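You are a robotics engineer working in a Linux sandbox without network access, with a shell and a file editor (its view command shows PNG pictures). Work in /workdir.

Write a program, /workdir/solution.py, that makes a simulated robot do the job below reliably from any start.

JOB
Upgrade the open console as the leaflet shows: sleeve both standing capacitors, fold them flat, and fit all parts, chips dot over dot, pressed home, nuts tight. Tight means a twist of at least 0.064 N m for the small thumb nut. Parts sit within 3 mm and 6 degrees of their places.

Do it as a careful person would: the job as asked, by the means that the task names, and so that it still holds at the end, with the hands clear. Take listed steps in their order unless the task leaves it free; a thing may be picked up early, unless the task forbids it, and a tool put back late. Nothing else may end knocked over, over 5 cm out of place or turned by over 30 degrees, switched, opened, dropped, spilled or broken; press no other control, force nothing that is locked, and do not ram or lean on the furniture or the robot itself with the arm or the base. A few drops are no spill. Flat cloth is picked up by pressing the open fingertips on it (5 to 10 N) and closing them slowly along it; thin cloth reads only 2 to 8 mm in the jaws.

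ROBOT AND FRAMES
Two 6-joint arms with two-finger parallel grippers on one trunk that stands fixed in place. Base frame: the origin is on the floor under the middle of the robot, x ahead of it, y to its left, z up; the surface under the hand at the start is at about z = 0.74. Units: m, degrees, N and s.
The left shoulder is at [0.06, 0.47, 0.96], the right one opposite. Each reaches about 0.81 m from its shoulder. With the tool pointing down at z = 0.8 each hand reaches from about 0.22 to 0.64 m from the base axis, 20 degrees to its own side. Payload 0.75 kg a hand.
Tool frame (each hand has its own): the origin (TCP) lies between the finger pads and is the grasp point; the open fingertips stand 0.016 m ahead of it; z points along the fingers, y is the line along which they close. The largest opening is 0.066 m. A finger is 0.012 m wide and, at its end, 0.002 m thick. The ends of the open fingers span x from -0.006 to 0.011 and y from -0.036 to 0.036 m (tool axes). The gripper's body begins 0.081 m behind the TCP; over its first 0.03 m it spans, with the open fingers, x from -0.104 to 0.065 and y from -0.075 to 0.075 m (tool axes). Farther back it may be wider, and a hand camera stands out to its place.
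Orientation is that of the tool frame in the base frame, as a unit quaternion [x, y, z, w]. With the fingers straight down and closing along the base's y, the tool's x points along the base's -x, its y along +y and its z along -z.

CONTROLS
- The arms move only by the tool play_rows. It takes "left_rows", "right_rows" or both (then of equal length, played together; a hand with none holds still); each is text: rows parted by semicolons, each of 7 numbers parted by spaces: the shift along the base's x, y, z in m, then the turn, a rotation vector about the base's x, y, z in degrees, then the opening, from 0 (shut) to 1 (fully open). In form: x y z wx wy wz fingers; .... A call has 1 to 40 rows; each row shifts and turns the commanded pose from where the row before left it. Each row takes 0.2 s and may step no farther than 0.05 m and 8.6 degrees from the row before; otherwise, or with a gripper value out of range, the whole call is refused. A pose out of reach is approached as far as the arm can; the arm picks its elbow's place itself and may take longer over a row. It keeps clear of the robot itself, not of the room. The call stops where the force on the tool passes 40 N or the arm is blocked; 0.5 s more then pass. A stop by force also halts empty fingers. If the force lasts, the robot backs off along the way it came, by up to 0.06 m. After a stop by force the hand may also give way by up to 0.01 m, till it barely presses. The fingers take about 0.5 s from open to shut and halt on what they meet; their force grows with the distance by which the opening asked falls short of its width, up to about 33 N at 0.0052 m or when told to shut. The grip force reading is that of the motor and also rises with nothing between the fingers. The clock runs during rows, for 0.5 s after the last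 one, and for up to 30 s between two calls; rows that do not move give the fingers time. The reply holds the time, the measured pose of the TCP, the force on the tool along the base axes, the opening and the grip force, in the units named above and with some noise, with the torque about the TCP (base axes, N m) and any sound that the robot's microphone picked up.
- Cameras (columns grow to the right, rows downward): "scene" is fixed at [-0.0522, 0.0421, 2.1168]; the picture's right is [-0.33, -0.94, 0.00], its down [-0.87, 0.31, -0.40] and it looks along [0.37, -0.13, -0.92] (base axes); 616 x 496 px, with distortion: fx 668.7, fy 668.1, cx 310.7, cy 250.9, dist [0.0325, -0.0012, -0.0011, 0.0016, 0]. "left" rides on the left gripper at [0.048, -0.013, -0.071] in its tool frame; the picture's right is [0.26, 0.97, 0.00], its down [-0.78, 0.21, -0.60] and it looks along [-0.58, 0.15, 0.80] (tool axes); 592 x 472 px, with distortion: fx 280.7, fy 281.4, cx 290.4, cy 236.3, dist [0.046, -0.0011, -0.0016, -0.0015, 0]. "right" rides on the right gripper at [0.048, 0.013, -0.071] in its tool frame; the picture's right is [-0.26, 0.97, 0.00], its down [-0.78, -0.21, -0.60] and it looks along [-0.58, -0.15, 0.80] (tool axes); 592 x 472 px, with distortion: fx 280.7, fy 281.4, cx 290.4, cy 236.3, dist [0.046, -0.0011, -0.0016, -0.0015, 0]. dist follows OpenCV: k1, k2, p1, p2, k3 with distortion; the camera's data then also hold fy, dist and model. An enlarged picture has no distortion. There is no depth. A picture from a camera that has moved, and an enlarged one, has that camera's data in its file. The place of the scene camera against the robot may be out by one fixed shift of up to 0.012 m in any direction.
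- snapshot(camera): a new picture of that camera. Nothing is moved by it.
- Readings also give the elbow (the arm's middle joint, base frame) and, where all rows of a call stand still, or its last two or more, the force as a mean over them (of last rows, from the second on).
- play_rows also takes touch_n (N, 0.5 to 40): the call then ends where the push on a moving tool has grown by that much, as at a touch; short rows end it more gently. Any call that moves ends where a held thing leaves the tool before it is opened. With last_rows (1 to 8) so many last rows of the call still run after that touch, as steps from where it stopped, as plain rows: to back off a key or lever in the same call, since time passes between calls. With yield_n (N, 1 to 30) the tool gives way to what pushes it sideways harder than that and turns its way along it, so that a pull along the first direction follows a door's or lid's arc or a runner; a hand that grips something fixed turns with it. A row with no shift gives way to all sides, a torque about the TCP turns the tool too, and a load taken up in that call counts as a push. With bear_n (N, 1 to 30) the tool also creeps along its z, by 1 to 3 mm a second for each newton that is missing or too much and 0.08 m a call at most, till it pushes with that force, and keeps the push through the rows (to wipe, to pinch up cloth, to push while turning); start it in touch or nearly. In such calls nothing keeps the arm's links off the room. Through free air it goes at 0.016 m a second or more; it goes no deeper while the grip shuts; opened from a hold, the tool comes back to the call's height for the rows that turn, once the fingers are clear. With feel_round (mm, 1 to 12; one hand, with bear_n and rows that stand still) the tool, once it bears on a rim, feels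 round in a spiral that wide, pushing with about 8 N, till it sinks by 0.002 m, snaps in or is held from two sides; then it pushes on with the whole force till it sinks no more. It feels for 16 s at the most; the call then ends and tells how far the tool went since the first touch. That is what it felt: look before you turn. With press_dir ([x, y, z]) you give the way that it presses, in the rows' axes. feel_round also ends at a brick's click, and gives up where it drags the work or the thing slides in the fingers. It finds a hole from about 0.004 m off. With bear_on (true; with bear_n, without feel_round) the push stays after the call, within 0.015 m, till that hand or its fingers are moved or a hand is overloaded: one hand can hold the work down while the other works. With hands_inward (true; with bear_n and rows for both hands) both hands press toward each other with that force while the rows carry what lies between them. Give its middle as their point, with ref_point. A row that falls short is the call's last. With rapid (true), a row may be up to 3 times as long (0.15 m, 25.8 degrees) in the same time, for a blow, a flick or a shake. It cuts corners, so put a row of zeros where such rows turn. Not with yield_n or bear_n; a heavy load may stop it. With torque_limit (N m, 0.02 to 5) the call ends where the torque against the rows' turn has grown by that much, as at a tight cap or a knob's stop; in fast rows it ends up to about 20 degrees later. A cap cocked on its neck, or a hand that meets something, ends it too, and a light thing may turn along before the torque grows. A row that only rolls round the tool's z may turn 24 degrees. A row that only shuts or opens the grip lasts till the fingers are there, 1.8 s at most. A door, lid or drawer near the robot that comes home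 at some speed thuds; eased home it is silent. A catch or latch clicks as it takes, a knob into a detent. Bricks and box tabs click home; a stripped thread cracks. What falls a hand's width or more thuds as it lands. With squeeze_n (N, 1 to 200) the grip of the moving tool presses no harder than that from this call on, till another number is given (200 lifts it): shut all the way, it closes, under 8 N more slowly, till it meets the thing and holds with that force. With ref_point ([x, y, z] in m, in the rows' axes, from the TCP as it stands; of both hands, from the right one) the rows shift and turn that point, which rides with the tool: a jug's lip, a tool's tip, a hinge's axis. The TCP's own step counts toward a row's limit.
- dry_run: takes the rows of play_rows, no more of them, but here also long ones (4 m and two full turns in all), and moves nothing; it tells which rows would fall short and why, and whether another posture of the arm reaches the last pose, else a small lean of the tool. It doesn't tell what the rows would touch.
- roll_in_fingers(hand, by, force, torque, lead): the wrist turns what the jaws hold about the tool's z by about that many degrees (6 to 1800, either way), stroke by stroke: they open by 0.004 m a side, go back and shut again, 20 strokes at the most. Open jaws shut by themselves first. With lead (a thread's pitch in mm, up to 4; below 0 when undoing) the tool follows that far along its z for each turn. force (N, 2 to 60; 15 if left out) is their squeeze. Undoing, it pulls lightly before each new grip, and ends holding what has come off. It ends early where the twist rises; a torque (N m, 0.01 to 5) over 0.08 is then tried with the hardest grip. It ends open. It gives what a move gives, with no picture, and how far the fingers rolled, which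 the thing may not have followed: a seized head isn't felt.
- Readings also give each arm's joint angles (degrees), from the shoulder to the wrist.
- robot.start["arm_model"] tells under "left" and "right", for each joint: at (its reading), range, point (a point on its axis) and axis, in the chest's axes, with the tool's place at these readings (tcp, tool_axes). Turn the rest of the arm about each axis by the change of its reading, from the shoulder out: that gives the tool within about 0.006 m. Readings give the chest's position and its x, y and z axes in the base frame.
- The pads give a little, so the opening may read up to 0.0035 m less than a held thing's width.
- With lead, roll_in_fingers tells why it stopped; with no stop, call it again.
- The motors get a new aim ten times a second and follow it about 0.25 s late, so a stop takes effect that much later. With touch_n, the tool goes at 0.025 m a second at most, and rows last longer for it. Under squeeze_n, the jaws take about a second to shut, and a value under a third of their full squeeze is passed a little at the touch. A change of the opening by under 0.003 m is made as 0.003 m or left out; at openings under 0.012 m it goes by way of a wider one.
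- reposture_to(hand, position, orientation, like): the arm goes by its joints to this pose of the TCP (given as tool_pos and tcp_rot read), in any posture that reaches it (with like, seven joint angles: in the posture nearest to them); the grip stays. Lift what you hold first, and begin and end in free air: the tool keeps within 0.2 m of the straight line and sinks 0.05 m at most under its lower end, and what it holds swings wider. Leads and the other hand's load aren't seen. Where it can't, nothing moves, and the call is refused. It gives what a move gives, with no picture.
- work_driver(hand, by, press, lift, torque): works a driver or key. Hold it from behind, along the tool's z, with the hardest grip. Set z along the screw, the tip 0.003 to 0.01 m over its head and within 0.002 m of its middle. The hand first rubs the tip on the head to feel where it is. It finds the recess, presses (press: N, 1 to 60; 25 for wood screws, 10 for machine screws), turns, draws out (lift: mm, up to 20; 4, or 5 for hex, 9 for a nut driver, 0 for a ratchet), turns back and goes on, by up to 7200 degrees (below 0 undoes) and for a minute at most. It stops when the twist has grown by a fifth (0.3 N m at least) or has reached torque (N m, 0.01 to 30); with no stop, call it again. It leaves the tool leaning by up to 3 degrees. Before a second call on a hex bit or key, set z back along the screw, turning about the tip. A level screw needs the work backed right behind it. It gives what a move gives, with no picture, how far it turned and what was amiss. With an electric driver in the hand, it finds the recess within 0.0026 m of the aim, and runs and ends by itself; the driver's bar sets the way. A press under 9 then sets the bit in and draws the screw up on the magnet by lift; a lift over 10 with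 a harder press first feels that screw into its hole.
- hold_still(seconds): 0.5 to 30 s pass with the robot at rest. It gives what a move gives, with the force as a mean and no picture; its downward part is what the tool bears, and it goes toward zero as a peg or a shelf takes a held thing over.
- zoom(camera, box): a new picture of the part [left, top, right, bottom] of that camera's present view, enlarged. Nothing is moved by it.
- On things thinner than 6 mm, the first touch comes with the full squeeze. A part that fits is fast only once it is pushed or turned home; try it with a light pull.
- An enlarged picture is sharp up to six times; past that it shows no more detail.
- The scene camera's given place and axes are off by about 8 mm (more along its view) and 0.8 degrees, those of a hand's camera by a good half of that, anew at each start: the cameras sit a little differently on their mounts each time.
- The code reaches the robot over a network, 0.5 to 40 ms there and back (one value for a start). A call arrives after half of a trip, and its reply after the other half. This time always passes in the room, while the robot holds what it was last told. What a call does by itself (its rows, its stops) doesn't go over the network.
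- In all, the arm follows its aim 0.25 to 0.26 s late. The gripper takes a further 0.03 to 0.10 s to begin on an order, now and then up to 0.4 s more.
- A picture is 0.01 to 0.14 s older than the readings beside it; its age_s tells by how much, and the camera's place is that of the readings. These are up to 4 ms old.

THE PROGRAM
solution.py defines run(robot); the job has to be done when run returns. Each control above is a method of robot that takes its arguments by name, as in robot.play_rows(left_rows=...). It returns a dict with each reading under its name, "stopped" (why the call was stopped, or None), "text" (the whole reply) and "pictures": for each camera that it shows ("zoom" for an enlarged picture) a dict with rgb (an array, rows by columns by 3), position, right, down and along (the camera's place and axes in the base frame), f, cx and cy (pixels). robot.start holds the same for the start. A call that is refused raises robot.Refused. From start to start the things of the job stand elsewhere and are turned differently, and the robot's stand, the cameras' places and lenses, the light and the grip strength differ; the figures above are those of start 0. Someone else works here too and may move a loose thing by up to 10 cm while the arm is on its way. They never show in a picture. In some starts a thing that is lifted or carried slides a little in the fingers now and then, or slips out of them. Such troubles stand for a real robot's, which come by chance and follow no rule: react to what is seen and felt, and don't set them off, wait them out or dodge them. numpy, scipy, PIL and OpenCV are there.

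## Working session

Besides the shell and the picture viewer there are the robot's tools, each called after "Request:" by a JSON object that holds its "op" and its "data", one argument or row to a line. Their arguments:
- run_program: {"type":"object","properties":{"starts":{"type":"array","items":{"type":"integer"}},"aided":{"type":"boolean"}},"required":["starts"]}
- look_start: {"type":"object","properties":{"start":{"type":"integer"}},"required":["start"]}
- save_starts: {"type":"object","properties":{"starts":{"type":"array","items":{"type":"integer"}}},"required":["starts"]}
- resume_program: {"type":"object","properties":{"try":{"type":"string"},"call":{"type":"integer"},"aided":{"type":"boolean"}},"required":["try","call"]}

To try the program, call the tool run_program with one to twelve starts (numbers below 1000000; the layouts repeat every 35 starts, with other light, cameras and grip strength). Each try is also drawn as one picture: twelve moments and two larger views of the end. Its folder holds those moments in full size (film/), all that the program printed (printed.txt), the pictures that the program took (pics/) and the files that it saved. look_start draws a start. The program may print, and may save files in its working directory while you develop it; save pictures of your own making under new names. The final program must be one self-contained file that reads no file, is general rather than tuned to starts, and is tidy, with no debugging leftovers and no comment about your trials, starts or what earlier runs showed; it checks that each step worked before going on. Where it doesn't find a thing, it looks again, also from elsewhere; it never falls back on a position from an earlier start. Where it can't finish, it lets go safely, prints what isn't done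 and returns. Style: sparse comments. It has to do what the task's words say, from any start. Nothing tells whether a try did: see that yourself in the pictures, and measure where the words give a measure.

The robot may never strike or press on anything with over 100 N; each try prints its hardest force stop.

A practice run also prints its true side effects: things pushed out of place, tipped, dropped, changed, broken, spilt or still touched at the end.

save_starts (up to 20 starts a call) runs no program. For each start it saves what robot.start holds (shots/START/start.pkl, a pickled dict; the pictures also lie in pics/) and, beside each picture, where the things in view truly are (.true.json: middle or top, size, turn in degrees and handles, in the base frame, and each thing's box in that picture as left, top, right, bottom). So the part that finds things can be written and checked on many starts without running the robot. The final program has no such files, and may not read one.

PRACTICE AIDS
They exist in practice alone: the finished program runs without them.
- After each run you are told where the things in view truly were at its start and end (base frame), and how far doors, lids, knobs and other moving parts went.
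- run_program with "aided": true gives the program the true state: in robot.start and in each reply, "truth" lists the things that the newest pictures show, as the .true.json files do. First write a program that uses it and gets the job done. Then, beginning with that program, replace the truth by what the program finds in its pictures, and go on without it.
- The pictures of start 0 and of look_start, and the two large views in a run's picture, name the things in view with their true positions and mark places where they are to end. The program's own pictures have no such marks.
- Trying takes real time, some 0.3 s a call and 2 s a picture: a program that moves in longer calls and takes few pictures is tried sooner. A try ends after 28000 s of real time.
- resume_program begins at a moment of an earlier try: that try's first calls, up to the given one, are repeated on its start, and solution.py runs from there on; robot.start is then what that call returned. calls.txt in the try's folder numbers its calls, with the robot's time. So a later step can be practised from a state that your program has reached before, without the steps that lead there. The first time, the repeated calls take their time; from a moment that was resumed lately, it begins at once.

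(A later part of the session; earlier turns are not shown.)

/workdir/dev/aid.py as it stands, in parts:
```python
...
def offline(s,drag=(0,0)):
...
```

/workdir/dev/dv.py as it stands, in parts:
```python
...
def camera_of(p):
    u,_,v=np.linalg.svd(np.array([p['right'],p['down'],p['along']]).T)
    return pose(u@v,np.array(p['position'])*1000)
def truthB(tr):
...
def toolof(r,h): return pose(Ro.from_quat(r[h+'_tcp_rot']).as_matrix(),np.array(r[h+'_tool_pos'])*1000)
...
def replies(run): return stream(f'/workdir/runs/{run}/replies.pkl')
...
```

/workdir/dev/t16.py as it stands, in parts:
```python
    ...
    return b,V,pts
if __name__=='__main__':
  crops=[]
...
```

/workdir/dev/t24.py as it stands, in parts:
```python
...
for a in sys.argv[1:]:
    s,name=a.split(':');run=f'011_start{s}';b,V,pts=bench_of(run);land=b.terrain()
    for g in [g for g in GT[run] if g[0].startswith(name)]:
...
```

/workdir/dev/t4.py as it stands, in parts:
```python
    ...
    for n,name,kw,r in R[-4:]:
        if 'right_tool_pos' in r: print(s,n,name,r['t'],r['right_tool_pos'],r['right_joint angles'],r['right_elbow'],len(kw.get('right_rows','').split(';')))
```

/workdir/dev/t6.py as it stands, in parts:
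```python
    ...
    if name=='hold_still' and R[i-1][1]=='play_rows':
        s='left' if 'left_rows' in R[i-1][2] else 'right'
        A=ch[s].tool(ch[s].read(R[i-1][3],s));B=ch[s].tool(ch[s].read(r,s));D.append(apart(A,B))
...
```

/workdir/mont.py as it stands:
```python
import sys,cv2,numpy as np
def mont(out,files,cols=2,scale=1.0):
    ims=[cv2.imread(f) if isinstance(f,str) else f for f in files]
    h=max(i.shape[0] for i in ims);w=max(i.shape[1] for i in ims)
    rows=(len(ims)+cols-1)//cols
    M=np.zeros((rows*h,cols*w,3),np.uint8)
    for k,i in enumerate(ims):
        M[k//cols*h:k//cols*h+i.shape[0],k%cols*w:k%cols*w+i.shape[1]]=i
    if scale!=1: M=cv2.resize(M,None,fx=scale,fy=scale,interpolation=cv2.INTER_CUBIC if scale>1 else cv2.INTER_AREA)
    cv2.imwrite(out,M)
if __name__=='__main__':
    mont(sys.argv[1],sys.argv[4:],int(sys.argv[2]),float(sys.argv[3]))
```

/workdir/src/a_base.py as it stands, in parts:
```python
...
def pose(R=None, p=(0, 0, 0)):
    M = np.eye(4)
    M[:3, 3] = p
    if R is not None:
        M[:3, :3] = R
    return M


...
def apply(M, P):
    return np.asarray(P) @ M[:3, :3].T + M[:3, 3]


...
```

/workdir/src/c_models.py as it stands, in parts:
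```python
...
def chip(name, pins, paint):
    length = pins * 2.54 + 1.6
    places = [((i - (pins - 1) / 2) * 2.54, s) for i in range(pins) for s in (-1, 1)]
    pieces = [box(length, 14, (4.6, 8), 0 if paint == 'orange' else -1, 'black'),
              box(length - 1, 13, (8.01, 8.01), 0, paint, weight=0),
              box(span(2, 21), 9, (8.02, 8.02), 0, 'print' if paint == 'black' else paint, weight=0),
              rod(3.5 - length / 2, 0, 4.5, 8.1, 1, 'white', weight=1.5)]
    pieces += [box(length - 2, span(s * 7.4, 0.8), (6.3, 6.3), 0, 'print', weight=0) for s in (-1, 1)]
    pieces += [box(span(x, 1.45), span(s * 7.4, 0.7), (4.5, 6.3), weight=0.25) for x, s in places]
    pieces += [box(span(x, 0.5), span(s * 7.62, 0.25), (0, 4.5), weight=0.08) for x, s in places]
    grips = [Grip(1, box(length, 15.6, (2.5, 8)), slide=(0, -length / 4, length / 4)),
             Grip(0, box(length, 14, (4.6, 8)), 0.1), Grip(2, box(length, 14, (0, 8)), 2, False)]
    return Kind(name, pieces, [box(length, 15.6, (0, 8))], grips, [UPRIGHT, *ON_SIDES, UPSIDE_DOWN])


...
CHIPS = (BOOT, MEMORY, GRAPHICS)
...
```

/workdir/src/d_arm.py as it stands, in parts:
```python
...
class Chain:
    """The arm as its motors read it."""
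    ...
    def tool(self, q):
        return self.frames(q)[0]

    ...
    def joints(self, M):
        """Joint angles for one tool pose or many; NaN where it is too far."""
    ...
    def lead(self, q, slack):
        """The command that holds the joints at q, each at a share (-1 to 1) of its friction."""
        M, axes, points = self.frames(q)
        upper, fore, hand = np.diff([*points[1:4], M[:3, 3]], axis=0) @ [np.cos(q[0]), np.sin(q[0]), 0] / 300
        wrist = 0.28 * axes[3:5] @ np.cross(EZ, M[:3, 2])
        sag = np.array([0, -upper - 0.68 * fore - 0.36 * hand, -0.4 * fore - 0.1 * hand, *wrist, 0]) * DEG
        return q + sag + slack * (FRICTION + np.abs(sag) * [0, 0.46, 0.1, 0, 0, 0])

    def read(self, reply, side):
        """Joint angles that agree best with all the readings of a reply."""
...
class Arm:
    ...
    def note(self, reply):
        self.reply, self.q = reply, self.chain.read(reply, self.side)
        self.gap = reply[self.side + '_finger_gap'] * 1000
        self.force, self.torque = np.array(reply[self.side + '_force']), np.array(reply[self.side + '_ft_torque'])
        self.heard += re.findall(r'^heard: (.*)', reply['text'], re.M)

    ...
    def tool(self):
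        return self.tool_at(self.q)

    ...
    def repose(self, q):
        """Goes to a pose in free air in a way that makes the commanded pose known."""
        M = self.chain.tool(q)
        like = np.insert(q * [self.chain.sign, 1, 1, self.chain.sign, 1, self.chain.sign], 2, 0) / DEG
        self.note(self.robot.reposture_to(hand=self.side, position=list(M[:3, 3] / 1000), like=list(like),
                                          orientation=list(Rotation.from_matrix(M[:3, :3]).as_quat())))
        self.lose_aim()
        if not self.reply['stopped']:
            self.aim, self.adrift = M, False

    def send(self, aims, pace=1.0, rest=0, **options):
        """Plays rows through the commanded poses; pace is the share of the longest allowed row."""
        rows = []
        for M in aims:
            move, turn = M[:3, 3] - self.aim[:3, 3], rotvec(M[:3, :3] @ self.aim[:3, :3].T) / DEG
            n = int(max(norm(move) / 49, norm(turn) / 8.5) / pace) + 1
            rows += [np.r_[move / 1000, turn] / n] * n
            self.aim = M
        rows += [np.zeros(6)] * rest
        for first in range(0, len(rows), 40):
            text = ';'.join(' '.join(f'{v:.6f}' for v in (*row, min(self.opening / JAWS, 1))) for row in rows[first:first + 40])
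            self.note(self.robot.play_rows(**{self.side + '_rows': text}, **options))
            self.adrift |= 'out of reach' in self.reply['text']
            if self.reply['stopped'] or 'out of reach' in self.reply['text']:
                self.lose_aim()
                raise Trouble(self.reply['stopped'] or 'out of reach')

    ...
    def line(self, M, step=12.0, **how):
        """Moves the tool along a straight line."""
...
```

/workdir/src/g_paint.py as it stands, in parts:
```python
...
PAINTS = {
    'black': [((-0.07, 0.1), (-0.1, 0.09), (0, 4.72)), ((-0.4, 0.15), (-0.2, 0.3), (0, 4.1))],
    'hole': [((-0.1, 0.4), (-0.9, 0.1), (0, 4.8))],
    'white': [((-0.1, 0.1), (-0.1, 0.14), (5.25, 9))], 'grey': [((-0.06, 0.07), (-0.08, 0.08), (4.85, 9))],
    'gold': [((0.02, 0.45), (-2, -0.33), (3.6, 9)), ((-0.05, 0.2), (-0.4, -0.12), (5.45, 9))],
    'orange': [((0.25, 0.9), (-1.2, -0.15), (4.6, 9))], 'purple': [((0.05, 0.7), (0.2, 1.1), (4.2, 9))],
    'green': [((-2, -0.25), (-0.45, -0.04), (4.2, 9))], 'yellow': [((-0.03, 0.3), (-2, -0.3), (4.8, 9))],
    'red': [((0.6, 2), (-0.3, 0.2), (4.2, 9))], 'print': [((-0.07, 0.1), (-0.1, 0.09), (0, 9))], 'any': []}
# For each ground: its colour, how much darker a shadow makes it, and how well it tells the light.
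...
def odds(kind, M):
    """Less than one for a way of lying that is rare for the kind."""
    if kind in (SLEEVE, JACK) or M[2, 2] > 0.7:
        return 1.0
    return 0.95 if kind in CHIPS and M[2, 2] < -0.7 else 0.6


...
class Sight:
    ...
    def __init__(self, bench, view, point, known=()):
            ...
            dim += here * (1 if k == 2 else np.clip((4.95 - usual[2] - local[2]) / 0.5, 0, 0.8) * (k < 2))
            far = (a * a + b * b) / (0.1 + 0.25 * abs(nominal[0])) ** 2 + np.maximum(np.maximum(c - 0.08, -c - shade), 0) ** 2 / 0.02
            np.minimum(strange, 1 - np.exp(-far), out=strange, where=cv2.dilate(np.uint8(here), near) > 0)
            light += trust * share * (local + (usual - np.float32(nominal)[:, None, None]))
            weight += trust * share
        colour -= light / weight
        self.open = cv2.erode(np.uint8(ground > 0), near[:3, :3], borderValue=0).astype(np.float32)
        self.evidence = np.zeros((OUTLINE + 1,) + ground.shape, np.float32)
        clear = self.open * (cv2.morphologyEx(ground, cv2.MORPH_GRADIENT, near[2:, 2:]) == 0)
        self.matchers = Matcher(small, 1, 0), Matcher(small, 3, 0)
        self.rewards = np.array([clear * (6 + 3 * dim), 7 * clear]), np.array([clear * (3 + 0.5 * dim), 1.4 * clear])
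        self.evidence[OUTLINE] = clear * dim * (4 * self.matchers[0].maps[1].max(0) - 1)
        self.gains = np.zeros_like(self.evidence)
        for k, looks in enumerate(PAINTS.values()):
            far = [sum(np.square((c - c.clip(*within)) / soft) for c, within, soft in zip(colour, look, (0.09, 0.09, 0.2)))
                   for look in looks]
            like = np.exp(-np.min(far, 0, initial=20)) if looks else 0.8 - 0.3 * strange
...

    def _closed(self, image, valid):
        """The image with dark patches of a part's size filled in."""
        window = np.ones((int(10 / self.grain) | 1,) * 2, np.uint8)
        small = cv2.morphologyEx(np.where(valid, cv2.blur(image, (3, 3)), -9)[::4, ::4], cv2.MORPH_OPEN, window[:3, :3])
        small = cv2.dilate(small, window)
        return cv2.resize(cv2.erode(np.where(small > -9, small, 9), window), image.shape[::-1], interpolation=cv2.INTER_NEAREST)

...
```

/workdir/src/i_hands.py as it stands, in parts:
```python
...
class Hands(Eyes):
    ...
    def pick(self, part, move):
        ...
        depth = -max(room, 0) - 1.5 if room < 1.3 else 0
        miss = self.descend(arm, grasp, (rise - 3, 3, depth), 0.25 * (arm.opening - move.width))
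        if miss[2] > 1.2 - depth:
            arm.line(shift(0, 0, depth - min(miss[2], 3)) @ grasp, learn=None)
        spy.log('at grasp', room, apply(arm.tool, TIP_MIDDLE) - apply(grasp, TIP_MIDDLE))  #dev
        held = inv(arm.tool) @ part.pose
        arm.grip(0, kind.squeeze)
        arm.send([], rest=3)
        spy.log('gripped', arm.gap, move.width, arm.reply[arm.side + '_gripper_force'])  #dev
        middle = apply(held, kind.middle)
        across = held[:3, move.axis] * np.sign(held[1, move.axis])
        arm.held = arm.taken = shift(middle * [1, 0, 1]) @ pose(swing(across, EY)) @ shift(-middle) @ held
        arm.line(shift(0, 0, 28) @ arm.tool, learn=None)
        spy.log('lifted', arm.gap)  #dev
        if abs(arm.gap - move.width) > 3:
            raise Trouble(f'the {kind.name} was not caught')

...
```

View /workdir/tmp/m.jpg

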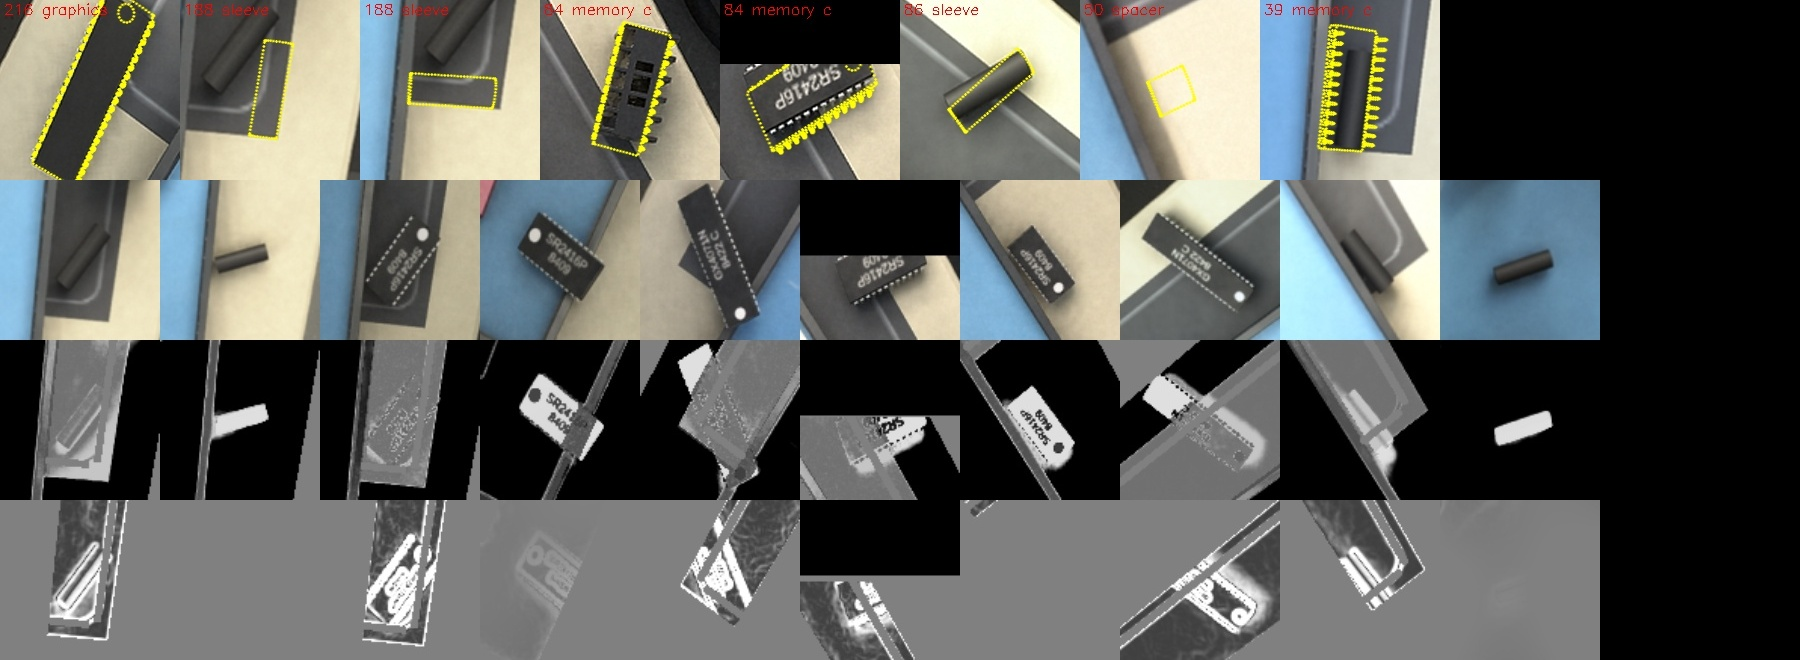

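```bash
cd /workdir; python3 - <<'E'
s=open('src/g_paint.py').read()
s=s.replace("cv2.MORPH_GRADIENT, near[2:, 2:])","cv2.MORPH_GRADIENT, np.pad(near, 1, 'edge'))")
s=s.replace("return 0.95 if kind in CHIPS and M[2, 2] < -0.7 else 0.6","return 1.0 if kind in CHIPS and M[2, 2] < -0.7 else 0.6")
s=s.replace("(0, 9))], 'any': []}","(0, 9))], 'any': [],\n    'dot': [((-0.1, 0.15), (-0.2, 0.14), (5.15, 9))]}")
s=s.replace("\n    def _closed(","        self.gains[1 + list(PAINTS).index('dot')] *= 4\n\n    def _closed(",1)
open('src/g_paint.py','w').write(s)
s=open('src/c_models.py').read()
s=s.replace("rod(3.5 - length / 2, 0, 4.5, 8.1, 1, 'white', weight=1.5)","rod(3.5 - length / 2, 0, 4.5, 8.1, 1, 'dot', weight=1.5)")
open('src/c_models.py','w').write(s)
E
grep -h TROUBLE runs/01[01]*/log.txt | cut -c1-150 | sed 's/\[[^]]*\]//' | sort | uniq -c; grep -h undo runs/011*/log.txt | head -14 | cut -c1-80; grep -n -A45 "plan upgrade card" runs/011_start216/log.txt | cut -c1-170 | tail -36; cd dev; python3 -c "
from aid import *
print([(s,*offline(s).console[:2,3].round().astype(int).tolist(),round(np.arctan2(*offline(s).console[1::-1,0])/DEG)) for s in range(20)])"
```

```text
      2  TROUBLE no way to hold the sleeve
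      3  TROUBLE the memory chip is not where it was
[364 537s] undo -4 0.17 e5 1.09 12.8 []
[367 540s] undo -8 0.05 e5 1.28 12.8 []
[370 543s] undo -12 0.07 e5 1.57 12.7 []
[373 546s] undo -16 0.04 e5 1.28 12.4 []
[376 548s] undo -20 -0.03 e5 1.59 12.1 []
[379 551s] undo -24 0.04 e5 1.35 11.9 []
[382 554s] undo -28 0.09 e5 1.36 11.8 []
[385 556s] undo -32 0.03 e5 1.44 11.7 []
[388 559s] undo -36 0.01 e5 1.59 11.5 []
[391 562s] undo -40 0.07 e5 1.37 11.6 []
[394 565s] undo -44 0.08 e5 0.9 11.6 []
[397 568s] undo -48 0.06 e5 0.83 11.6 []
[377 567s] undo -4 0.0 e5 0.26 0.0 []
[380 570s] undo -8 0.01 e5 0.37 0.0 []
93-[216 284s] held 0.89 624.12 [ 0.75 -1.22 -0.33 -0.02  0.05 -0.45]
94-[216 284s] console 0.65 454.87 [-1.14  0.88  0.56  0.38  1.05 -0.17]
95-[219 288s] held 0.89 624.62 [ 0.74 -1.2  -0.32 -0.1   0.02 -0.47]
96-[219 288s] console 0.65 441.96 [-0.43  0.13  0.43  0.24  1.06  0.02]
97-[221 290s] descend 2.5 [-1.02 -0.44 -0.93]
98-[222 291s] descend 2.5 [-0.37  0.52 -1.83]
99-[223 292s] descend 2.5 [-0.4   0.22 -2.11]
100-[224 293s] feel 9.5 [ 0.38 -1.1   7.58] 0.0 2.4
101-[225 294s] feel 7.5 [ 0.51 -1.09  7.5 ] 1.93 7.0
102-[226 295s] feel 5.5 [ 0.51 -1.09  7.5 ] 3.93 7.7
103-[227 299s] wiggle 1 5.5 7.32
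104-[228 300s] feel 3.5 [1.51 0.05 7.29] 5.71 10.9
105-[229 305s] wiggle 2 3.5 7.17
106-[230 306s] feel 1.5 [2.18 0.72 7.18] 7.61 8.4
107-[231 311s] wiggle 3 1.5 6.3
108-[232 312s] feel -0.5 [2.07 1.38 6.3 ] 8.72 10.4
109-[232 312s] left upgrade card 6.3
110-[235 315s] press 10 [-1.28  2.27  6.19] [11.2  8.  17.4] []
111-[236 316s] press 18 [-1.28  2.29  6.13] [ 9.1  7.8 23.2] []
112-[237 318s] press 24 [-1.23  2.13  6.35] [ 6.7  4.1 27.2] []
113-[244 324s] console 0.54 396.66 [-1.41  0.37  0.84  0.2   1.64 -0.06]
114-[244 324s] RESULT upgrade card 0.3 [-0.4  -0.47 -1.16] [-1.13 -0.31 -0.19]
115-[244 324s] plan thumb nut right final 0.44 0.12 0.17 0.15 tip [-3.4  0.   5.5] z [ 0.  0. -1.] y [0. 1. 0.]
116-[247 333s] refit thumb nut 0.52 80.3 [4.25 0.49 0.38 0.81 0.45 0.  ]
117-[250 335s] refit thumb nut 0.39 80.3 [-0.13  0.1   0.26  0.48  0.13 -0.01]
118-[251 336s] descend 11.58 [ 1.09 -0.01  0.2 ]
119-[252 337s] descend 3 [-1.06 -0.56  0.69]
120-[253 338s] descend 0 [-2.11 -0.79 -0.16]
121-[253 338s] at grasp 5.32 [-2.11 -0.79 -0.16]
122-[255 340s] gripped 13.7 13.0 14.9
123-[256 342s] lifted 13.7
124-[259 348s] held 0.39 66.9 [ 1.33 -0.75 -1.22 -0.87  0.61  1.33]
125-[261 349s] held 0.69 60.9 [ 0.76 -0.64 -0.3  -0.73 -0.7   1.15]
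126-[261 349s] console 0.6 583.21 [-1.09  0.16 -0.22  0.52  1.38  0.16]
127-[264 353s] held 0.6 56.55 [ 0.73 -0.63 -0.42 -0.73  1.2   1.12]
128-[264 353s] console 0.6 574.6 [-0.74  0.25 -0.35  0.63  1.22 -0.04]
[(0, 434, -70, 89), (1, 475, -50, -90), (2, 525, -50, -90), (3, 525, -100, -90), (4, 472, -70, 95), (5, 475, -50, -90), (6, 475, -100, -90), (7, 475, -50, -90), (8, 425, -50, -90), (9, 475, -50, -90), (10, 525, -50, -90), (11, 475, -50, -90), (12, 475, -50, -90), (13, 475, -50, -90), (14, 525, -50, -90), (15, 475, -50, -90), (16, 432, -30, -88), (17, 475, -50, -90), (18, 472, -22, 95), (19, 475, -50, -90)]
```

```bash
cd /workdir; grep -A40 "plan cartridge" runs/011_start188/log.txt | cut -c1-170 | grep -v descend | head -34; ls runs/011_start188/dbg | tr '\n' ' '; ls runs/011_start216/dbg | tr '\n' ' '
```

```text
[191 261s] plan cartridge guide right final 0.53 0.16 0.02 0.35 tip [ 0.9   0.   16.34] z [-0.26  0.   -0.97] y [0. 1. 0.]
[194 267s] refit cartridge guide 0.84 238.0 [-6.37 -1.91 -0.38  0.04  0.05 -0.07]
[197 269s] refit cartridge guide 0.83 238.0 [-0.    0.33  0.01  0.04  0.01 -0.  ]
[201 273s] at grasp 14.55 [0.29 0.14 4.35]
[203 276s] gripped 21.2 22.0 13.2
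[204 277s] lifted 21.2
[207 285s] held 0.82 181.95 [-0.36  0.17  1.42  0.15  0.29  0.35]
[209 287s] held 0.82 181.95 [-0.35  0.17  1.38  0.17  0.41  0.39]
[209 287s] console 0.77 317.46 [-0.32 -0.77 -0.1  -0.07  0.11 -0.01]
[212 290s] held 0.83 181.95 [-0.36  0.17  1.42  0.13  0.21  0.33]
[212 290s] console 0.78 342.16 [-0.11 -0.09  0.02 -0.11  0.26 -0.11]
[217 295s] feel 15.5 [ 1.28  0.14 21.  ] 0.0 2.7
[218 296s] feel 13.5 [ 0.83  0.64 19.16] 0.0 2.8
[219 297s] feel 11.5 [-0.09 -0.33 15.92] 0.0 2.9
[220 298s] feel 9.5 [ 0.2  -0.43 15.19] 1.27 2.1
[221 298s] feel 7.5 [ 0.43  0.   14.48] 2.56 3.3
[222 299s] feel 5.5 [ 0.7   0.07 12.67] 2.75 1.7
[223 300s] feel 3.5 [0.48 0.14 9.7 ] 0.0 2.3
[224 301s] feel -0.5 [0.8  0.08 6.44] 0.0 2.6
[225 302s] feel -4.5 [1.02 0.17 3.44] 0.0 3.7
[226 303s] feel -6.5 [0.75 0.31 2.45] 1.01 3.8
[227 304s] feel -8.5 [1.   0.41 0.04] 0.0 10.8
[228 305s] feel -10.5 [0.97 0.34 0.22] 2.18 11.0
[229 306s] feel -12.5 [ 1.02  0.7  -0.3 ] 3.66 12.8
[230 307s] feel -14.5 [ 1.09  0.69 -0.28] 5.68 11.4
[230 307s] left cartridge guide -0.28
[237 313s] console 0.76 273.42 [-0.6   0.38  0.39 -0.33  0.11  0.31]
[237 313s] RESULT cartridge guide 0.26 [ 0.33 -1.37  1.02] [ 1.05  0.47 -0.1 ]
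[240 321s] console 0.72 233.37 [ 0.11  0.86 -0.03 -0.02 -0.3   0.14]
[244 325s] feel 3 [ 1.32  0.24 13.18] 0.91 4.1
[245 326s] feel 1 [ 0.95  0.33 10.06] 0.0 3.7
[246 327s] feel -1 [0.69 0.23 7.31] 0.0 2.8
[247 328s] feel -3 [1.18 0.46 7.14] 1.83 2.6
0013_find.jpg 0036_find.jpg 0064_tray.jpg 0095_tray.jpg 0126_refit.jpg 0129_refit.jpg 0140_held.jpg 0142_both.jpg 0145_both.jpg 0169_left.jpg 0191_left.jpg 0194_refit.jpg 0197_refit.jpg 0207_held.jpg 0209_both.jpg 0212_both.jpg 0237_left.jpg 0263_left.jpg 0267_refit.jpg 0270_refit.jpg 0279_held.jpg 0281_both.jpg 0284_both.jpg 0308_left.jpg 0334_left.jpg 0013_find.jpg 0036_find.jpg 0058_tray.jpg 0089_tray.jpg 0120_refit.jpg 0123_refit.jpg 0132_held.jpg 0134_both.jpg 0137_both.jpg 0158_left.jpg 0161_refit.jpg 0164_refit.jpg 0173_held.jpg 0175_both.jpg 0178_both.jpg 0199_left.jpg 0202_refit.jpg 0205_refit.jpg 0214_held.jpg 0216_both.jpg 0219_both.jpg 0244_left.jpg 0247_refit.jpg 0250_refit.jpg 0259_held.jpg 0261_both.jpg 0264_both.jpg 0283_open.jpg 0326_open.jpg 0350_open.jpg 0360_open.jpg 0370_open.jpg 0417_left.jpg 
```

```bash
cd /workdir; python3 mont.py tmp/m.png 3 0.9 runs/011_start216/dbg/{0199_left,0219_both,0244_left}.jpg runs/011_start188/dbg/{0212_both,0237_left,0263_left}.jpg; sed -n '/237 313s\] RESULT/,$p' runs/011_start188/log.txt | cut -c1-140 | grep -v descend | sed -n 7,24p; grep "RESULT\|left " runs/011_start216/log.txt | cut -c1-120
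```

```text
[248 329s] feel -5 [1.34 0.28 5.75] 2.44 3.3
[249 330s] feel -7 [1.16 0.23 3.68] 0.0 3.6
[250 331s] feel -9 [ 0.44 -0.3  -0.89] 0.0 2.7
[251 332s] feel -11 [ 0.66 -0.27 -2.2 ] 0.0 3.8
[252 333s] feel -13 [ 0.68 -0.22 -3.19] 1.01 2.8
[253 334s] feel -15 [ 0.59 -0.16 -5.15] 1.05 3.0
[253 334s] touch right lean 16.0 [ 0.17  0.54 -4.99] [-3.7 -3.8  3. ] [39.75 56.28 48.87 -0.32 61.67 -4.27]
[255 336s] top press 10 [ 5.07 -2.94 -4.77] [3.5 2.2 3.8] []
[256 338s] top press 18 [  7.24  -5.76 -11.97] [-4.4 -4.1  6.7] []
[257 339s] top press 25 [  7.37  -5.71 -12.32] [ 3.3  3.3 12.4] []
[258 341s] top press 31 [  7.43  -5.95 -12.29] [ 3.4  3.  16.8] []
[263 345s] console 0.72 116.55 [-0.18 -0.18 -0.01  0.02 -0.    0.13]
[263 345s] RESULT cartridge guide 0.42 [ 0.34 -5.27  1.41] [-0.49  1.67  1.23]
[263 345s] plan memory chip left final 0.82 0.21 0.2 0.41 tip [-0.12  0.    5.68] z [ 0.26  0.   -0.97] y [0. 1. 0.]
[267 354s] refit memory chip 0.79 146.93 [ 7.79  0.88 -1.53 -0.08 -0.01 -0.76]
[270 357s] refit memory chip 0.78 143.26 [ 0.54 -0.13 -0.37 -0.18 -0.28 -0.11]
[273 360s] at grasp 2.29 [ 0.34  0.1  -1.8 ]
[275 362s] gripped 15.7 15.6 13.7
[54 100s] calibrated left [ 0.1  -0.23  0.66 -4.27 -0.55  0.28] [ 3.36  5.32 -1.12  0.   -0.    0.03] [464.15 -97.42 745
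[151 210s] left spacer -1.34
[158 216s] RESULT spacer 0.83 [-0.5   0.43 -0.2 ] [ 0.01 -0.14  0.  ]
[192 257s] left spacer -0.38
[199 263s] RESULT spacer 0.86 [-0.43  0.33 -0.06] [ 0.2 -0.2 -0. ]
[232 312s] left upgrade card 6.3
[244 324s] RESULT upgrade card 0.3 [-0.4  -0.47 -1.16] [-1.13 -0.31 -0.19]
[276 376s] left thumb nut 5.24
[417 604s] RESULT thumb nut 0.33 [ 1.63  1.18 -2.26] [-0.1   0.62 -0.  ]
```

View /workdir/tmp/m.png

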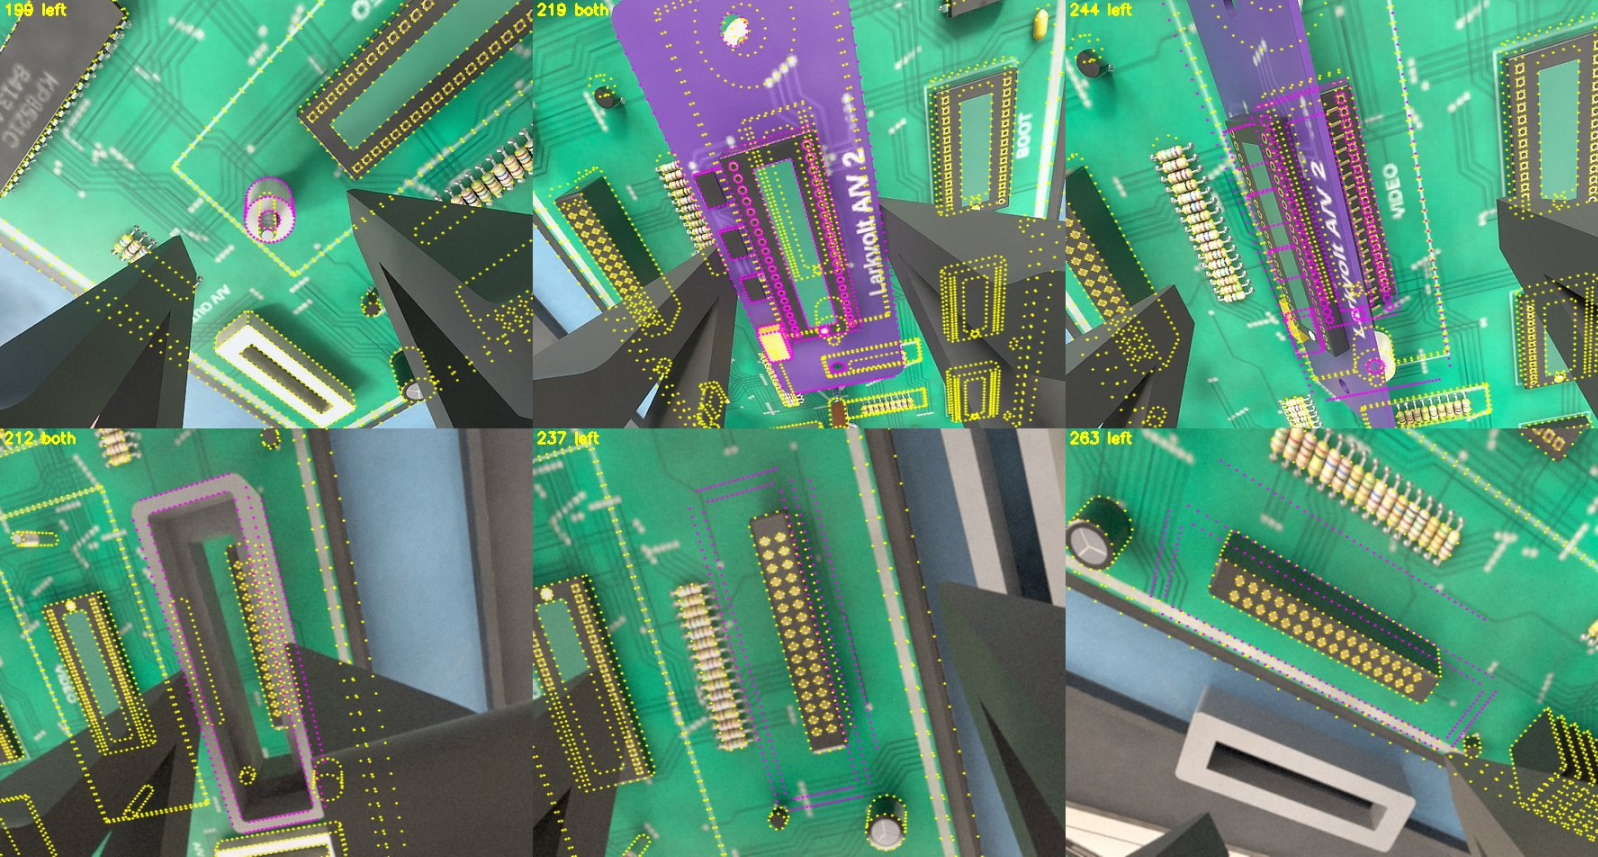

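```bash
cd /workdir/dev; cat > tr.py <<'E'
from dv import *
import re
run,a,b=sys.argv[1],int(sys.argv[2]),int(sys.argv[3])
for n,name,kw,r in replies(run):
    if a<=n<=b and name!='zoom':
        h='left' if ('left_rows' in kw or kw.get('hand')=='left') else 'right' if ('right_rows' in kw or kw.get('hand')=='right') else h
        rows=np.array([[float(x) for x in s.split()] for s in kw.get(h+'_rows','0 0 0 0 0 0 -1').split(';')])
        print(n,name[:4],h[0],len(rows),rows[:,:3].sum(0)*1000,round(rows[-1,6]*66,1),'->',apply(toolof(r,h),[3.4,0,16]),'gap',round(r[h+'_finger_gap']*1000,1),r[h+'_gripper_force'],r[h+'_force'],r['stopped'] or '',re.findall(r'^heard: (.*)',r['text'],re.M) or '')
E
python3 tr.py 011_start188 228 237; python3 tr.py 011_start216 222 244; grep -i -A8 "side effect" ../runs/011_start188/printed.txt | head; cd ..; ls runs/011_start188/film
```

```text
228 play r 2 [ 0.01 -0.01 -2.  ] 0.0 -> [533.6  -77.37 791.73] gap 21.2 12.0 [5.9, 1.7, 11.0]  
229 play r 2 [ 0.01 -0.01 -2.  ] 0.0 -> [533.63 -77.04 791.24] gap 21.2 12.9 [2.3, -0.5, 12.8]  
230 play r 2 [ 0.01 -0.01 -2.  ] 0.0 -> [533.69 -77.02 791.25] gap 21.2 13.1 [-6.0, -6.6, 11.4]  
231 play r 2 [ 7.64  2.53 37.82] 0.0 -> [536.59 -73.68 810.3 ] gap 21.2 12.9 [-9.8, -6.1, -0.7]  
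232 play r 2 [0. 0. 0.] 32.0 -> [537.33 -73.52 813.54] gap 32.2 0.1 [-13.4, -9.2, -0.4]  
233 play r 2 [0. 0. 0.] 32.0 -> [537.84 -73.11 814.55] gap 32.2 0.0 [-15.0, -10.0, -1.0]  
234 play r 5 [ 4.54  2.79 43.63] 32.0 -> [541.39 -69.69 853.35] gap 32.2 0.0 [-12.7, -8.2, -2.6]  
235 play r 2 [0. 0. 0.] 46.0 -> [542.97 -68.29 862.91] gap 46.3 0.0 [-1.2, -1.1, 1.1]  
236 hold r 1 [0. 0. 0.] -66.0 -> [542.97 -68.39 862.71] gap 46.3 0.0 [-1.3, -0.3, 2.0]  
222 play r 2 [0.55 0.21 0.1 ] 0.0 -> [ 470.16 -128.57  779.55] gap 39.2 14.4 [1.8, 1.9, 2.6]  
223 play r 2 [ 0.2  -0.26  0.01] 0.0 -> [ 470.16 -128.87  779.25] gap 39.2 14.3 [1.3, 0.9, 2.5]  
224 play r 2 [ 0.22 -0.12 -1.03] 0.0 -> [ 470.91 -130.17  777.35] gap 39.2 15.0 [5.1, 4.0, 2.4]  
225 play r 2 [-0.17  0.58 -1.97] 0.0 -> [ 471.06 -130.17  777.25] gap 39.2 14.4 [3.9, 3.0, 7.0]  
226 play r 2 [-0.23  0.57 -1.98] 0.0 -> [ 471.06 -130.17  777.25] gap 39.2 14.8 [-0.9, -2.4, 7.7]  
227 play r 21 [ 0. -0. -0.] 0.0 -> [ 472.   -129.08  777.03] gap 39.2 14.4 [-0.1, -0.3, 8.7]  
228 play r 2 [ 0.02  0.   -2.  ] 0.0 -> [ 472.1  -129.08  777.03] gap 39.2 14.4 [0.0, -0.6, 10.9]  
229 play r 21 [ 0. -0.  0.] 0.0 -> [ 472.62 -128.36  777.02] gap 39.2 14.2 [-10.2, -8.1, 5.8]  
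230 play r 2 [ 0.02  0.   -2.  ] 0.0 -> [ 472.72 -128.36  777.02] gap 39.2 13.9 [-1.7, -2.8, 8.4]  
231 play r 21 [-0.  0.  0.] 0.0 -> [ 472.73 -127.81  776.11] gap 39.2 14.3 [0.3, 0.3, 8.3]  
232 play r 2 [ 0.02  0.   -2.  ] 0.0 -> [ 472.73 -127.81  776.11] gap 39.2 14.4 [0.3, -0.5, 10.4]  
233 play r 2 [0. 0. 0.] 0.0 -> [ 472.83 -127.81  776.11] gap 38.9 28.7 [-4.0, -3.6, 10.4]  
234 play r 2 [ 4.53  3.04 17.44] 0.0 -> [ 472.73 -127.71  776.11] gap 38.9 28.2 [1.0, 1.7, -0.8]  
235 play r 6 [ -8.38  -6.93 -25.35] 0.0 -> [ 472.89 -127.94  776.02] gap 38.9 29.1 [11.2, 8.0, 17.4]  
236 play r 4 [ -3.84  -3.22 -10.14] 0.0 -> [ 472.89 -127.94  776.02] gap 38.9 29.1 [9.1, 7.8, 23.2]  
237 play r 4 [-2.98 -2.5  -7.52] 0.0 -> [ 472.89 -127.99  776.01] gap 38.9 28.7 [6.7, 4.1, 27.2]  
238 play r 2 [15.13 12.49 42.98] 0.0 -> [ 471.94 -128.18  776.23] gap 38.9 28.9 [-6.8, -6.5, -1.5]  
239 play r 2 [0. 0. 0.] 50.0 -> [ 472.04 -128.18  776.33] gap 50.0 0.0 [-0.7, -0.7, -0.9]  
240 play r 2 [0. 0. 0.] 50.0 -> [ 472.04 -128.08  776.43] gap 50.0 0.0 [-1.8, -0.5, -0.2]  
241 play r 3 [ 1.29  2.19 35.6 ] 50.0 -> [ 470.43 -129.    795.93] gap 50.0 0.0 [-2.7, -1.9, -5.7]  
242 play r 2 [0. 0. 0.] 64.0 -> [ 471.4  -127.98  798.43] gap 64.0 0.0 [5.1, 2.5, -3.9]  
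243 hold r 1 [0. 0. 0.] -66.0 -> [ 471.52 -127.76  798.82] gap 64.0 0.2 [3.8, 2.7, -3.3]  
00_0s.png
01_27s.png
02_53s.png
03_73s.png
04_99s.png
05_127s.png
06_160s.png
07_204s.png
08_252s.png
09_300s.png
10_375s.png
11_447s.png
```

```bash
cd /workdir/dev; cat > sag.py <<'E'
from dv import *
from d_arm import *
def series(run,h):
    R=replies(run);st=R[0][3];ch=Chain(st,h);aim=None;out=[]
    for n,name,kw,r in R[1:]:
        if name=='reposture_to' and kw['hand']==h: aim=pose(Ro.from_quat(kw['orientation']).as_matrix(),np.array(kw['position'])*1000)
        elif name=='play_rows' and h+'_rows' in kw and aim is not None:
            for s in kw[h+'_rows'].split(';'):
                x=np.array(s.split(),float);aim=pose(rot(x[3:6]*DEG)@aim[:3,:3],aim[:3,3]+x[:3]*1000)
            q=ch.read(r,h)
            if r['stopped'] or 'out of reach' in r['text']: out.append((n,q,None,r['stopped'] or 'reach'));aim=toolof(r,h) if r['stopped'] else aim;continue
            out.append((n,q,(ch.joints(aim)-ch.lead(q,0*q))/DEG,(aim[:3,3]-ch.tool(ch.lead(q,0*q))[:3,3])))
    return out
if __name__=='__main__':
    import matplotlib;matplotlib.use('Agg');import matplotlib.pyplot as P
    f,ax=P.subplots(4,3,figsize=(18,10))
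    for a,s in zip(ax.ravel(),(113,114,216,210,188,192,151,152,84,86,50,39)):
        for h,c in(('right','r'),('left','b')):
            S=series(f'011_start{s}',h);a.plot([x[0] for x in S if x[2] is not None],[x[3][2] for x in S if x[2] is not None],c+'.',ms=3)
            for x in S:
                if x[2] is None: a.axvline(x[0],color=c)
        a.set_title(s);a.set_ylim(-45,30);a.grid()
    P.tight_layout();P.savefig('/workdir/tmp/m.png',dpi=80)
E
python3 sag.py
```

```text
Traceback (most recent call last):
  File "/workdir/dev/sag.py", line 15, in <module>
    import matplotlib;matplotlib.use('Agg');import matplotlib.pyplot as P
    ^^^^^^^^^^^^^^^^^
ModuleNotFoundError: No module named 'matplotlib'
```

View /workdir/tmp/m.png

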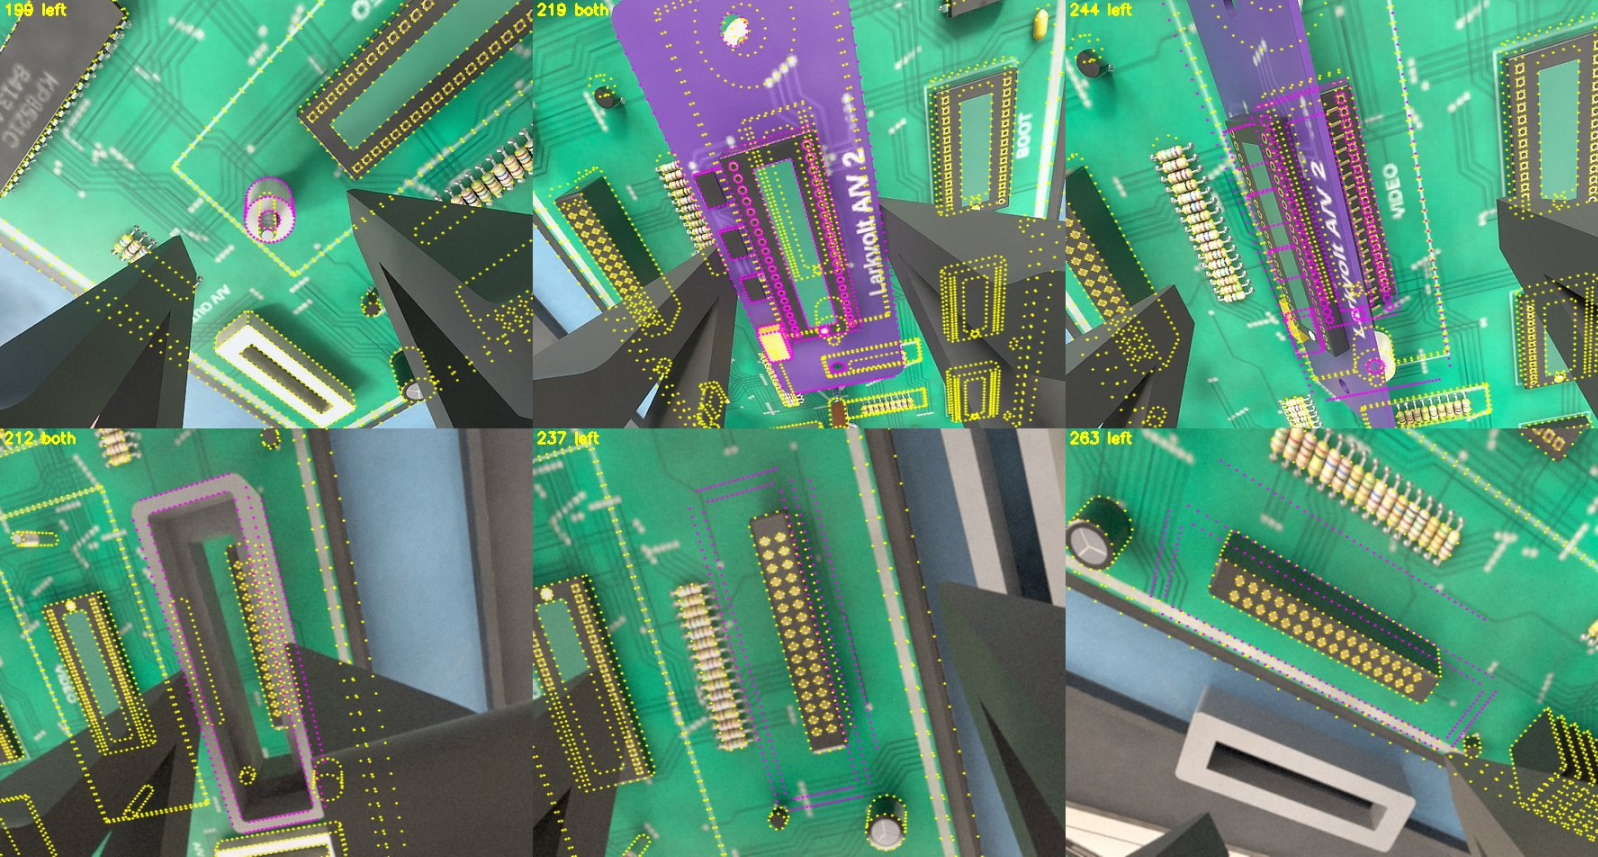

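```bash
cd /workdir/dev; python3 - <<'E'
s=open('sag.py').read()
s=s[:s.index("if __name__")]+'''def plot(runs,sx=1):
    ims=[]
    for s in runs:
        im=np.full((190,500,3),255,np.uint8)
        for z in range(-40,31,10): cv2.line(im,(0,75-int(z*2.5)),(500,75-int(z*2.5)),(200,200,200) if z else (0,0,0))
        for h,c in(('right',(0,0,255)),('left',(255,0,0))):
            for x in series(s,h):
                if x[2] is None: cv2.line(im,(int(x[0]*sx),0),(int(x[0]*sx),190),c)
                else: cv2.circle(im,(int(x[0]*sx),75-int(x[3][2]*2.5)),1,c,-1)
        cv2.putText(im,s[4:],(400,180),0,.5,(0,0,0));ims.append(im)
    ims+=[im*0]*(-len(ims)%3)
    cv2.imwrite('/workdir/tmp/m.png',np.vstack([np.hstack(ims[i:i+3]) for i in range(0,len(ims),3)]))
if __name__=='__main__': plot([f'011_start{s}' for s in(113,114,216,210,188,192,151,152,84,86,50,39)])
'''
open('sag.py','w').write(s)
E
python3 sag.py
```

```text
(no output)
```

View /workdir/tmp/m.png

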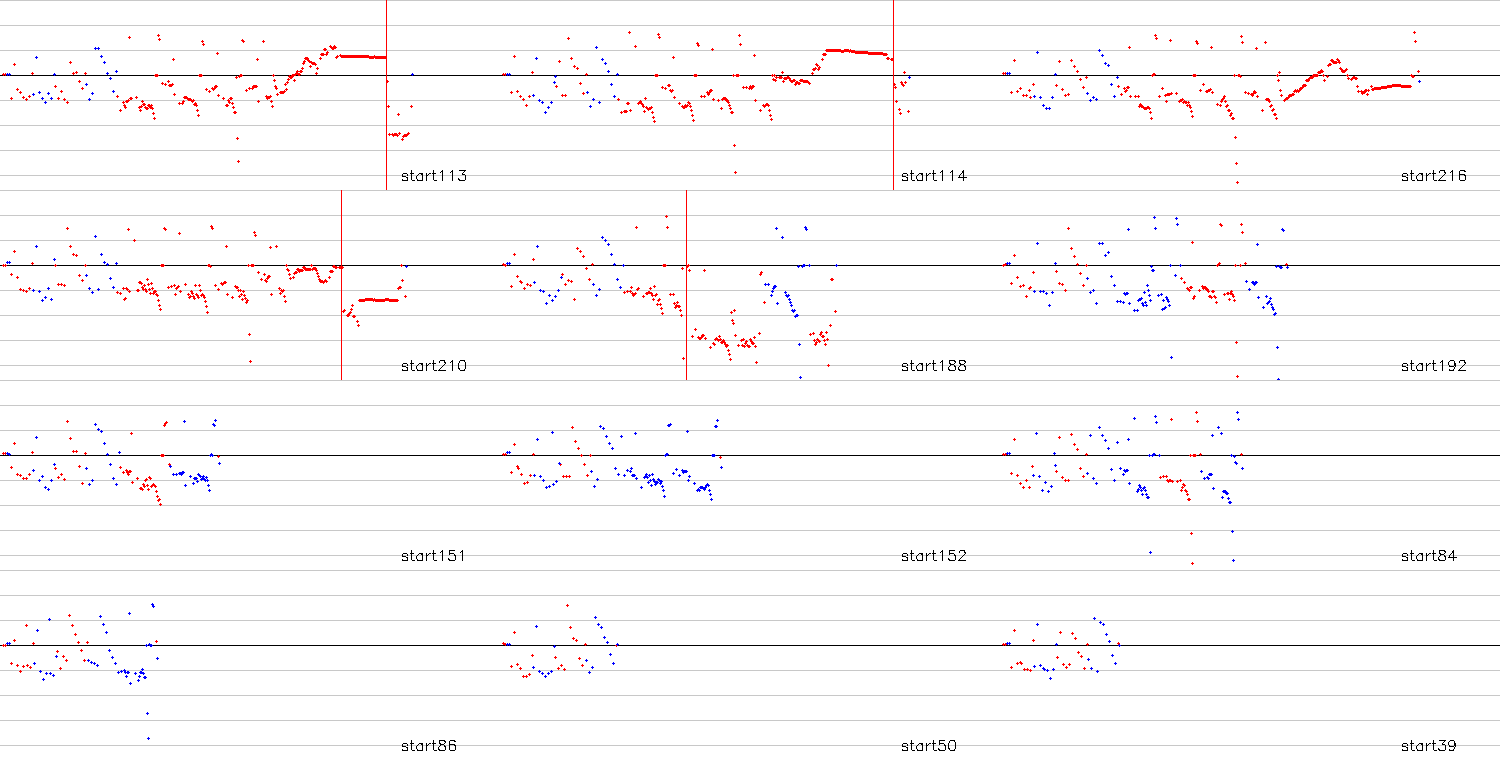

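```bash
cd /workdir/dev; python3 tr.py 011_start188 183 190; python3 tr.py 011_start210 339 344; python3 - <<'E'
from dv import *
import glob,collections
C=collections.Counter()
for p in sorted(glob.glob('/workdir/runs/01[01]*')):
    for n,name,kw,r in replies(p.split('/')[-1]):
        if r.get('stopped'): print(p[-12:],n,r['stopped'][:150],'|',[l for l in r['text'].split('\n') if not l.split(':')[0].startswith(('left','right','t','chest'))][:2])
E
```

```text
183 play r 7 [ -9.9   -9.68 -38.18] 16.0 -> [539.91  -6.93 795.46] gap 15.1 0.1 [-0.3, -1.1, 11.8]  
184 play r 5 [ -5.72  -5.47 -16.75] 16.0 -> [539.81  -7.37 795.05] gap 14.8 0.0 [9.0, 9.3, 21.0]  
185 play r 5 [ -5.4   -4.93 -14.4 ] 16.0 -> [538.43  -8.56 794.78] gap 14.4 0.1 [2.1, 2.5, 25.5]  
186 play r 5 [ -4.71  -4.52 -12.12] 16.0 -> [538.48  -7.55 795.94] gap 15.7 0.0 [7.2, 7.6, 2.7] stopped in row 4 (right hand): the force on the tool passed its limit at 40 N (the readings are from after the stop); the commanded pose is now the measured one 
187 play r 2 [ 3.89  4.02 22.36] 16.0 -> [538.98  -7.49 796.63] gap 15.7 0.1 [2.6, 2.5, -4.6]  
188 play r 3 [ 2.82  4.19 36.51] 16.0 -> [543.13  -0.71 832.3 ] gap 15.7 0.1 [-2.0, -0.7, -5.0]  
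189 play r 2 [0. 0. 0.] 45.0 -> [543.43  -0.3  834.3 ] gap 44.6 0.1 [-1.3, -1.3, -4.9]  
190 hold r 1 [0. 0. 0.] -66.0 -> [543.35  -0.3  835.02] gap 44.6 0.1 [-1.4, -0.9, -4.2]  
339 play r 2 [0. 0. 0.] 0.0 -> [438.12 -91.52 781.96] gap 12.6 33.1 [-0.7, -3.0, 0.1]  
340 play r 2 [0. 0. 0.] 0.0 -> [438.32 -91.41 781.96] gap 12.4 32.6 [0.8, -0.5, 0.3]  
341 play r 39 [0.24 0.23 0.83] 0.0 -> [422.37 -81.33 782.25] gap 0.0 25.7 [0.3, 0.1, 1.0] stopped in row 36 (right hand): the held thing left the tool; the commanded pose is now the measured one 
342 play r 3 [12.62 -3.17 16.6 ] 21.0 -> [430.47 -86.47 784.11] gap 21.0 0.0 [-1.8, -1.4, -5.2]  
343 play r 8 [0. 0. 0.] 21.0 -> [437.27 -88.94 801.33] gap 21.0 0.1 [-8.4, -8.3, 0.3]  
344 play r 8 [-2.07 -2.69 -2.66] 21.0 -> [441.81 -89.11 798.56] gap 21.0 0.0 [6.5, 5.7, 1.2]  
010_start113 226 stopped in row 7 (right hand): the held thing left the tool; the commanded pose is now the measured one | ['stopped in row 7 (right hand): the held thing left the tool; the commanded pose is now the measured one']
010_start188 113 stopped in row 3 (right hand): the force on the tool passed its limit at 40 N (the readings are from after the stop); the commanded pose is now the me | ['stops so far: 1, the hardest at 40 N', 'stopped in row 3 (right hand): the force on the tool passed its limit at 40 N (the readings are from after the stop); the commanded pose is now the measured one']
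010_start223 269 stopped in row 19 (right hand): the held thing left the tool; the commanded pose is now the measured one | ['stopped in row 19 (right hand): the held thing left the tool; the commanded pose is now the measured one']
011_start113 386 stopped in row 4 (right hand): the held thing left the tool; the commanded pose is now the measured one | ['stopped in row 4 (right hand): the held thing left the tool; the commanded pose is now the measured one']
011_start114 393 stopped in row 6 (right hand): the held thing left the tool; the commanded pose is now the measured one | ['stopped in row 6 (right hand): the held thing left the tool; the commanded pose is now the measured one']
011_start188 186 stopped in row 4 (right hand): the force on the tool passed its limit at 40 N (the readings are from after the stop); the commanded pose is now the me | ['stops so far: 1, the hardest at 40 N', 'stopped in row 4 (right hand): the force on the tool passed its limit at 40 N (the readings are from after the stop); the commanded pose is now the measured one']
011_start210 341 stopped in row 36 (right hand): the held thing left the tool; the commanded pose is now the measured one | ['stopped in row 36 (right hand): the held thing left the tool; the commanded pose is now the measured one']
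```

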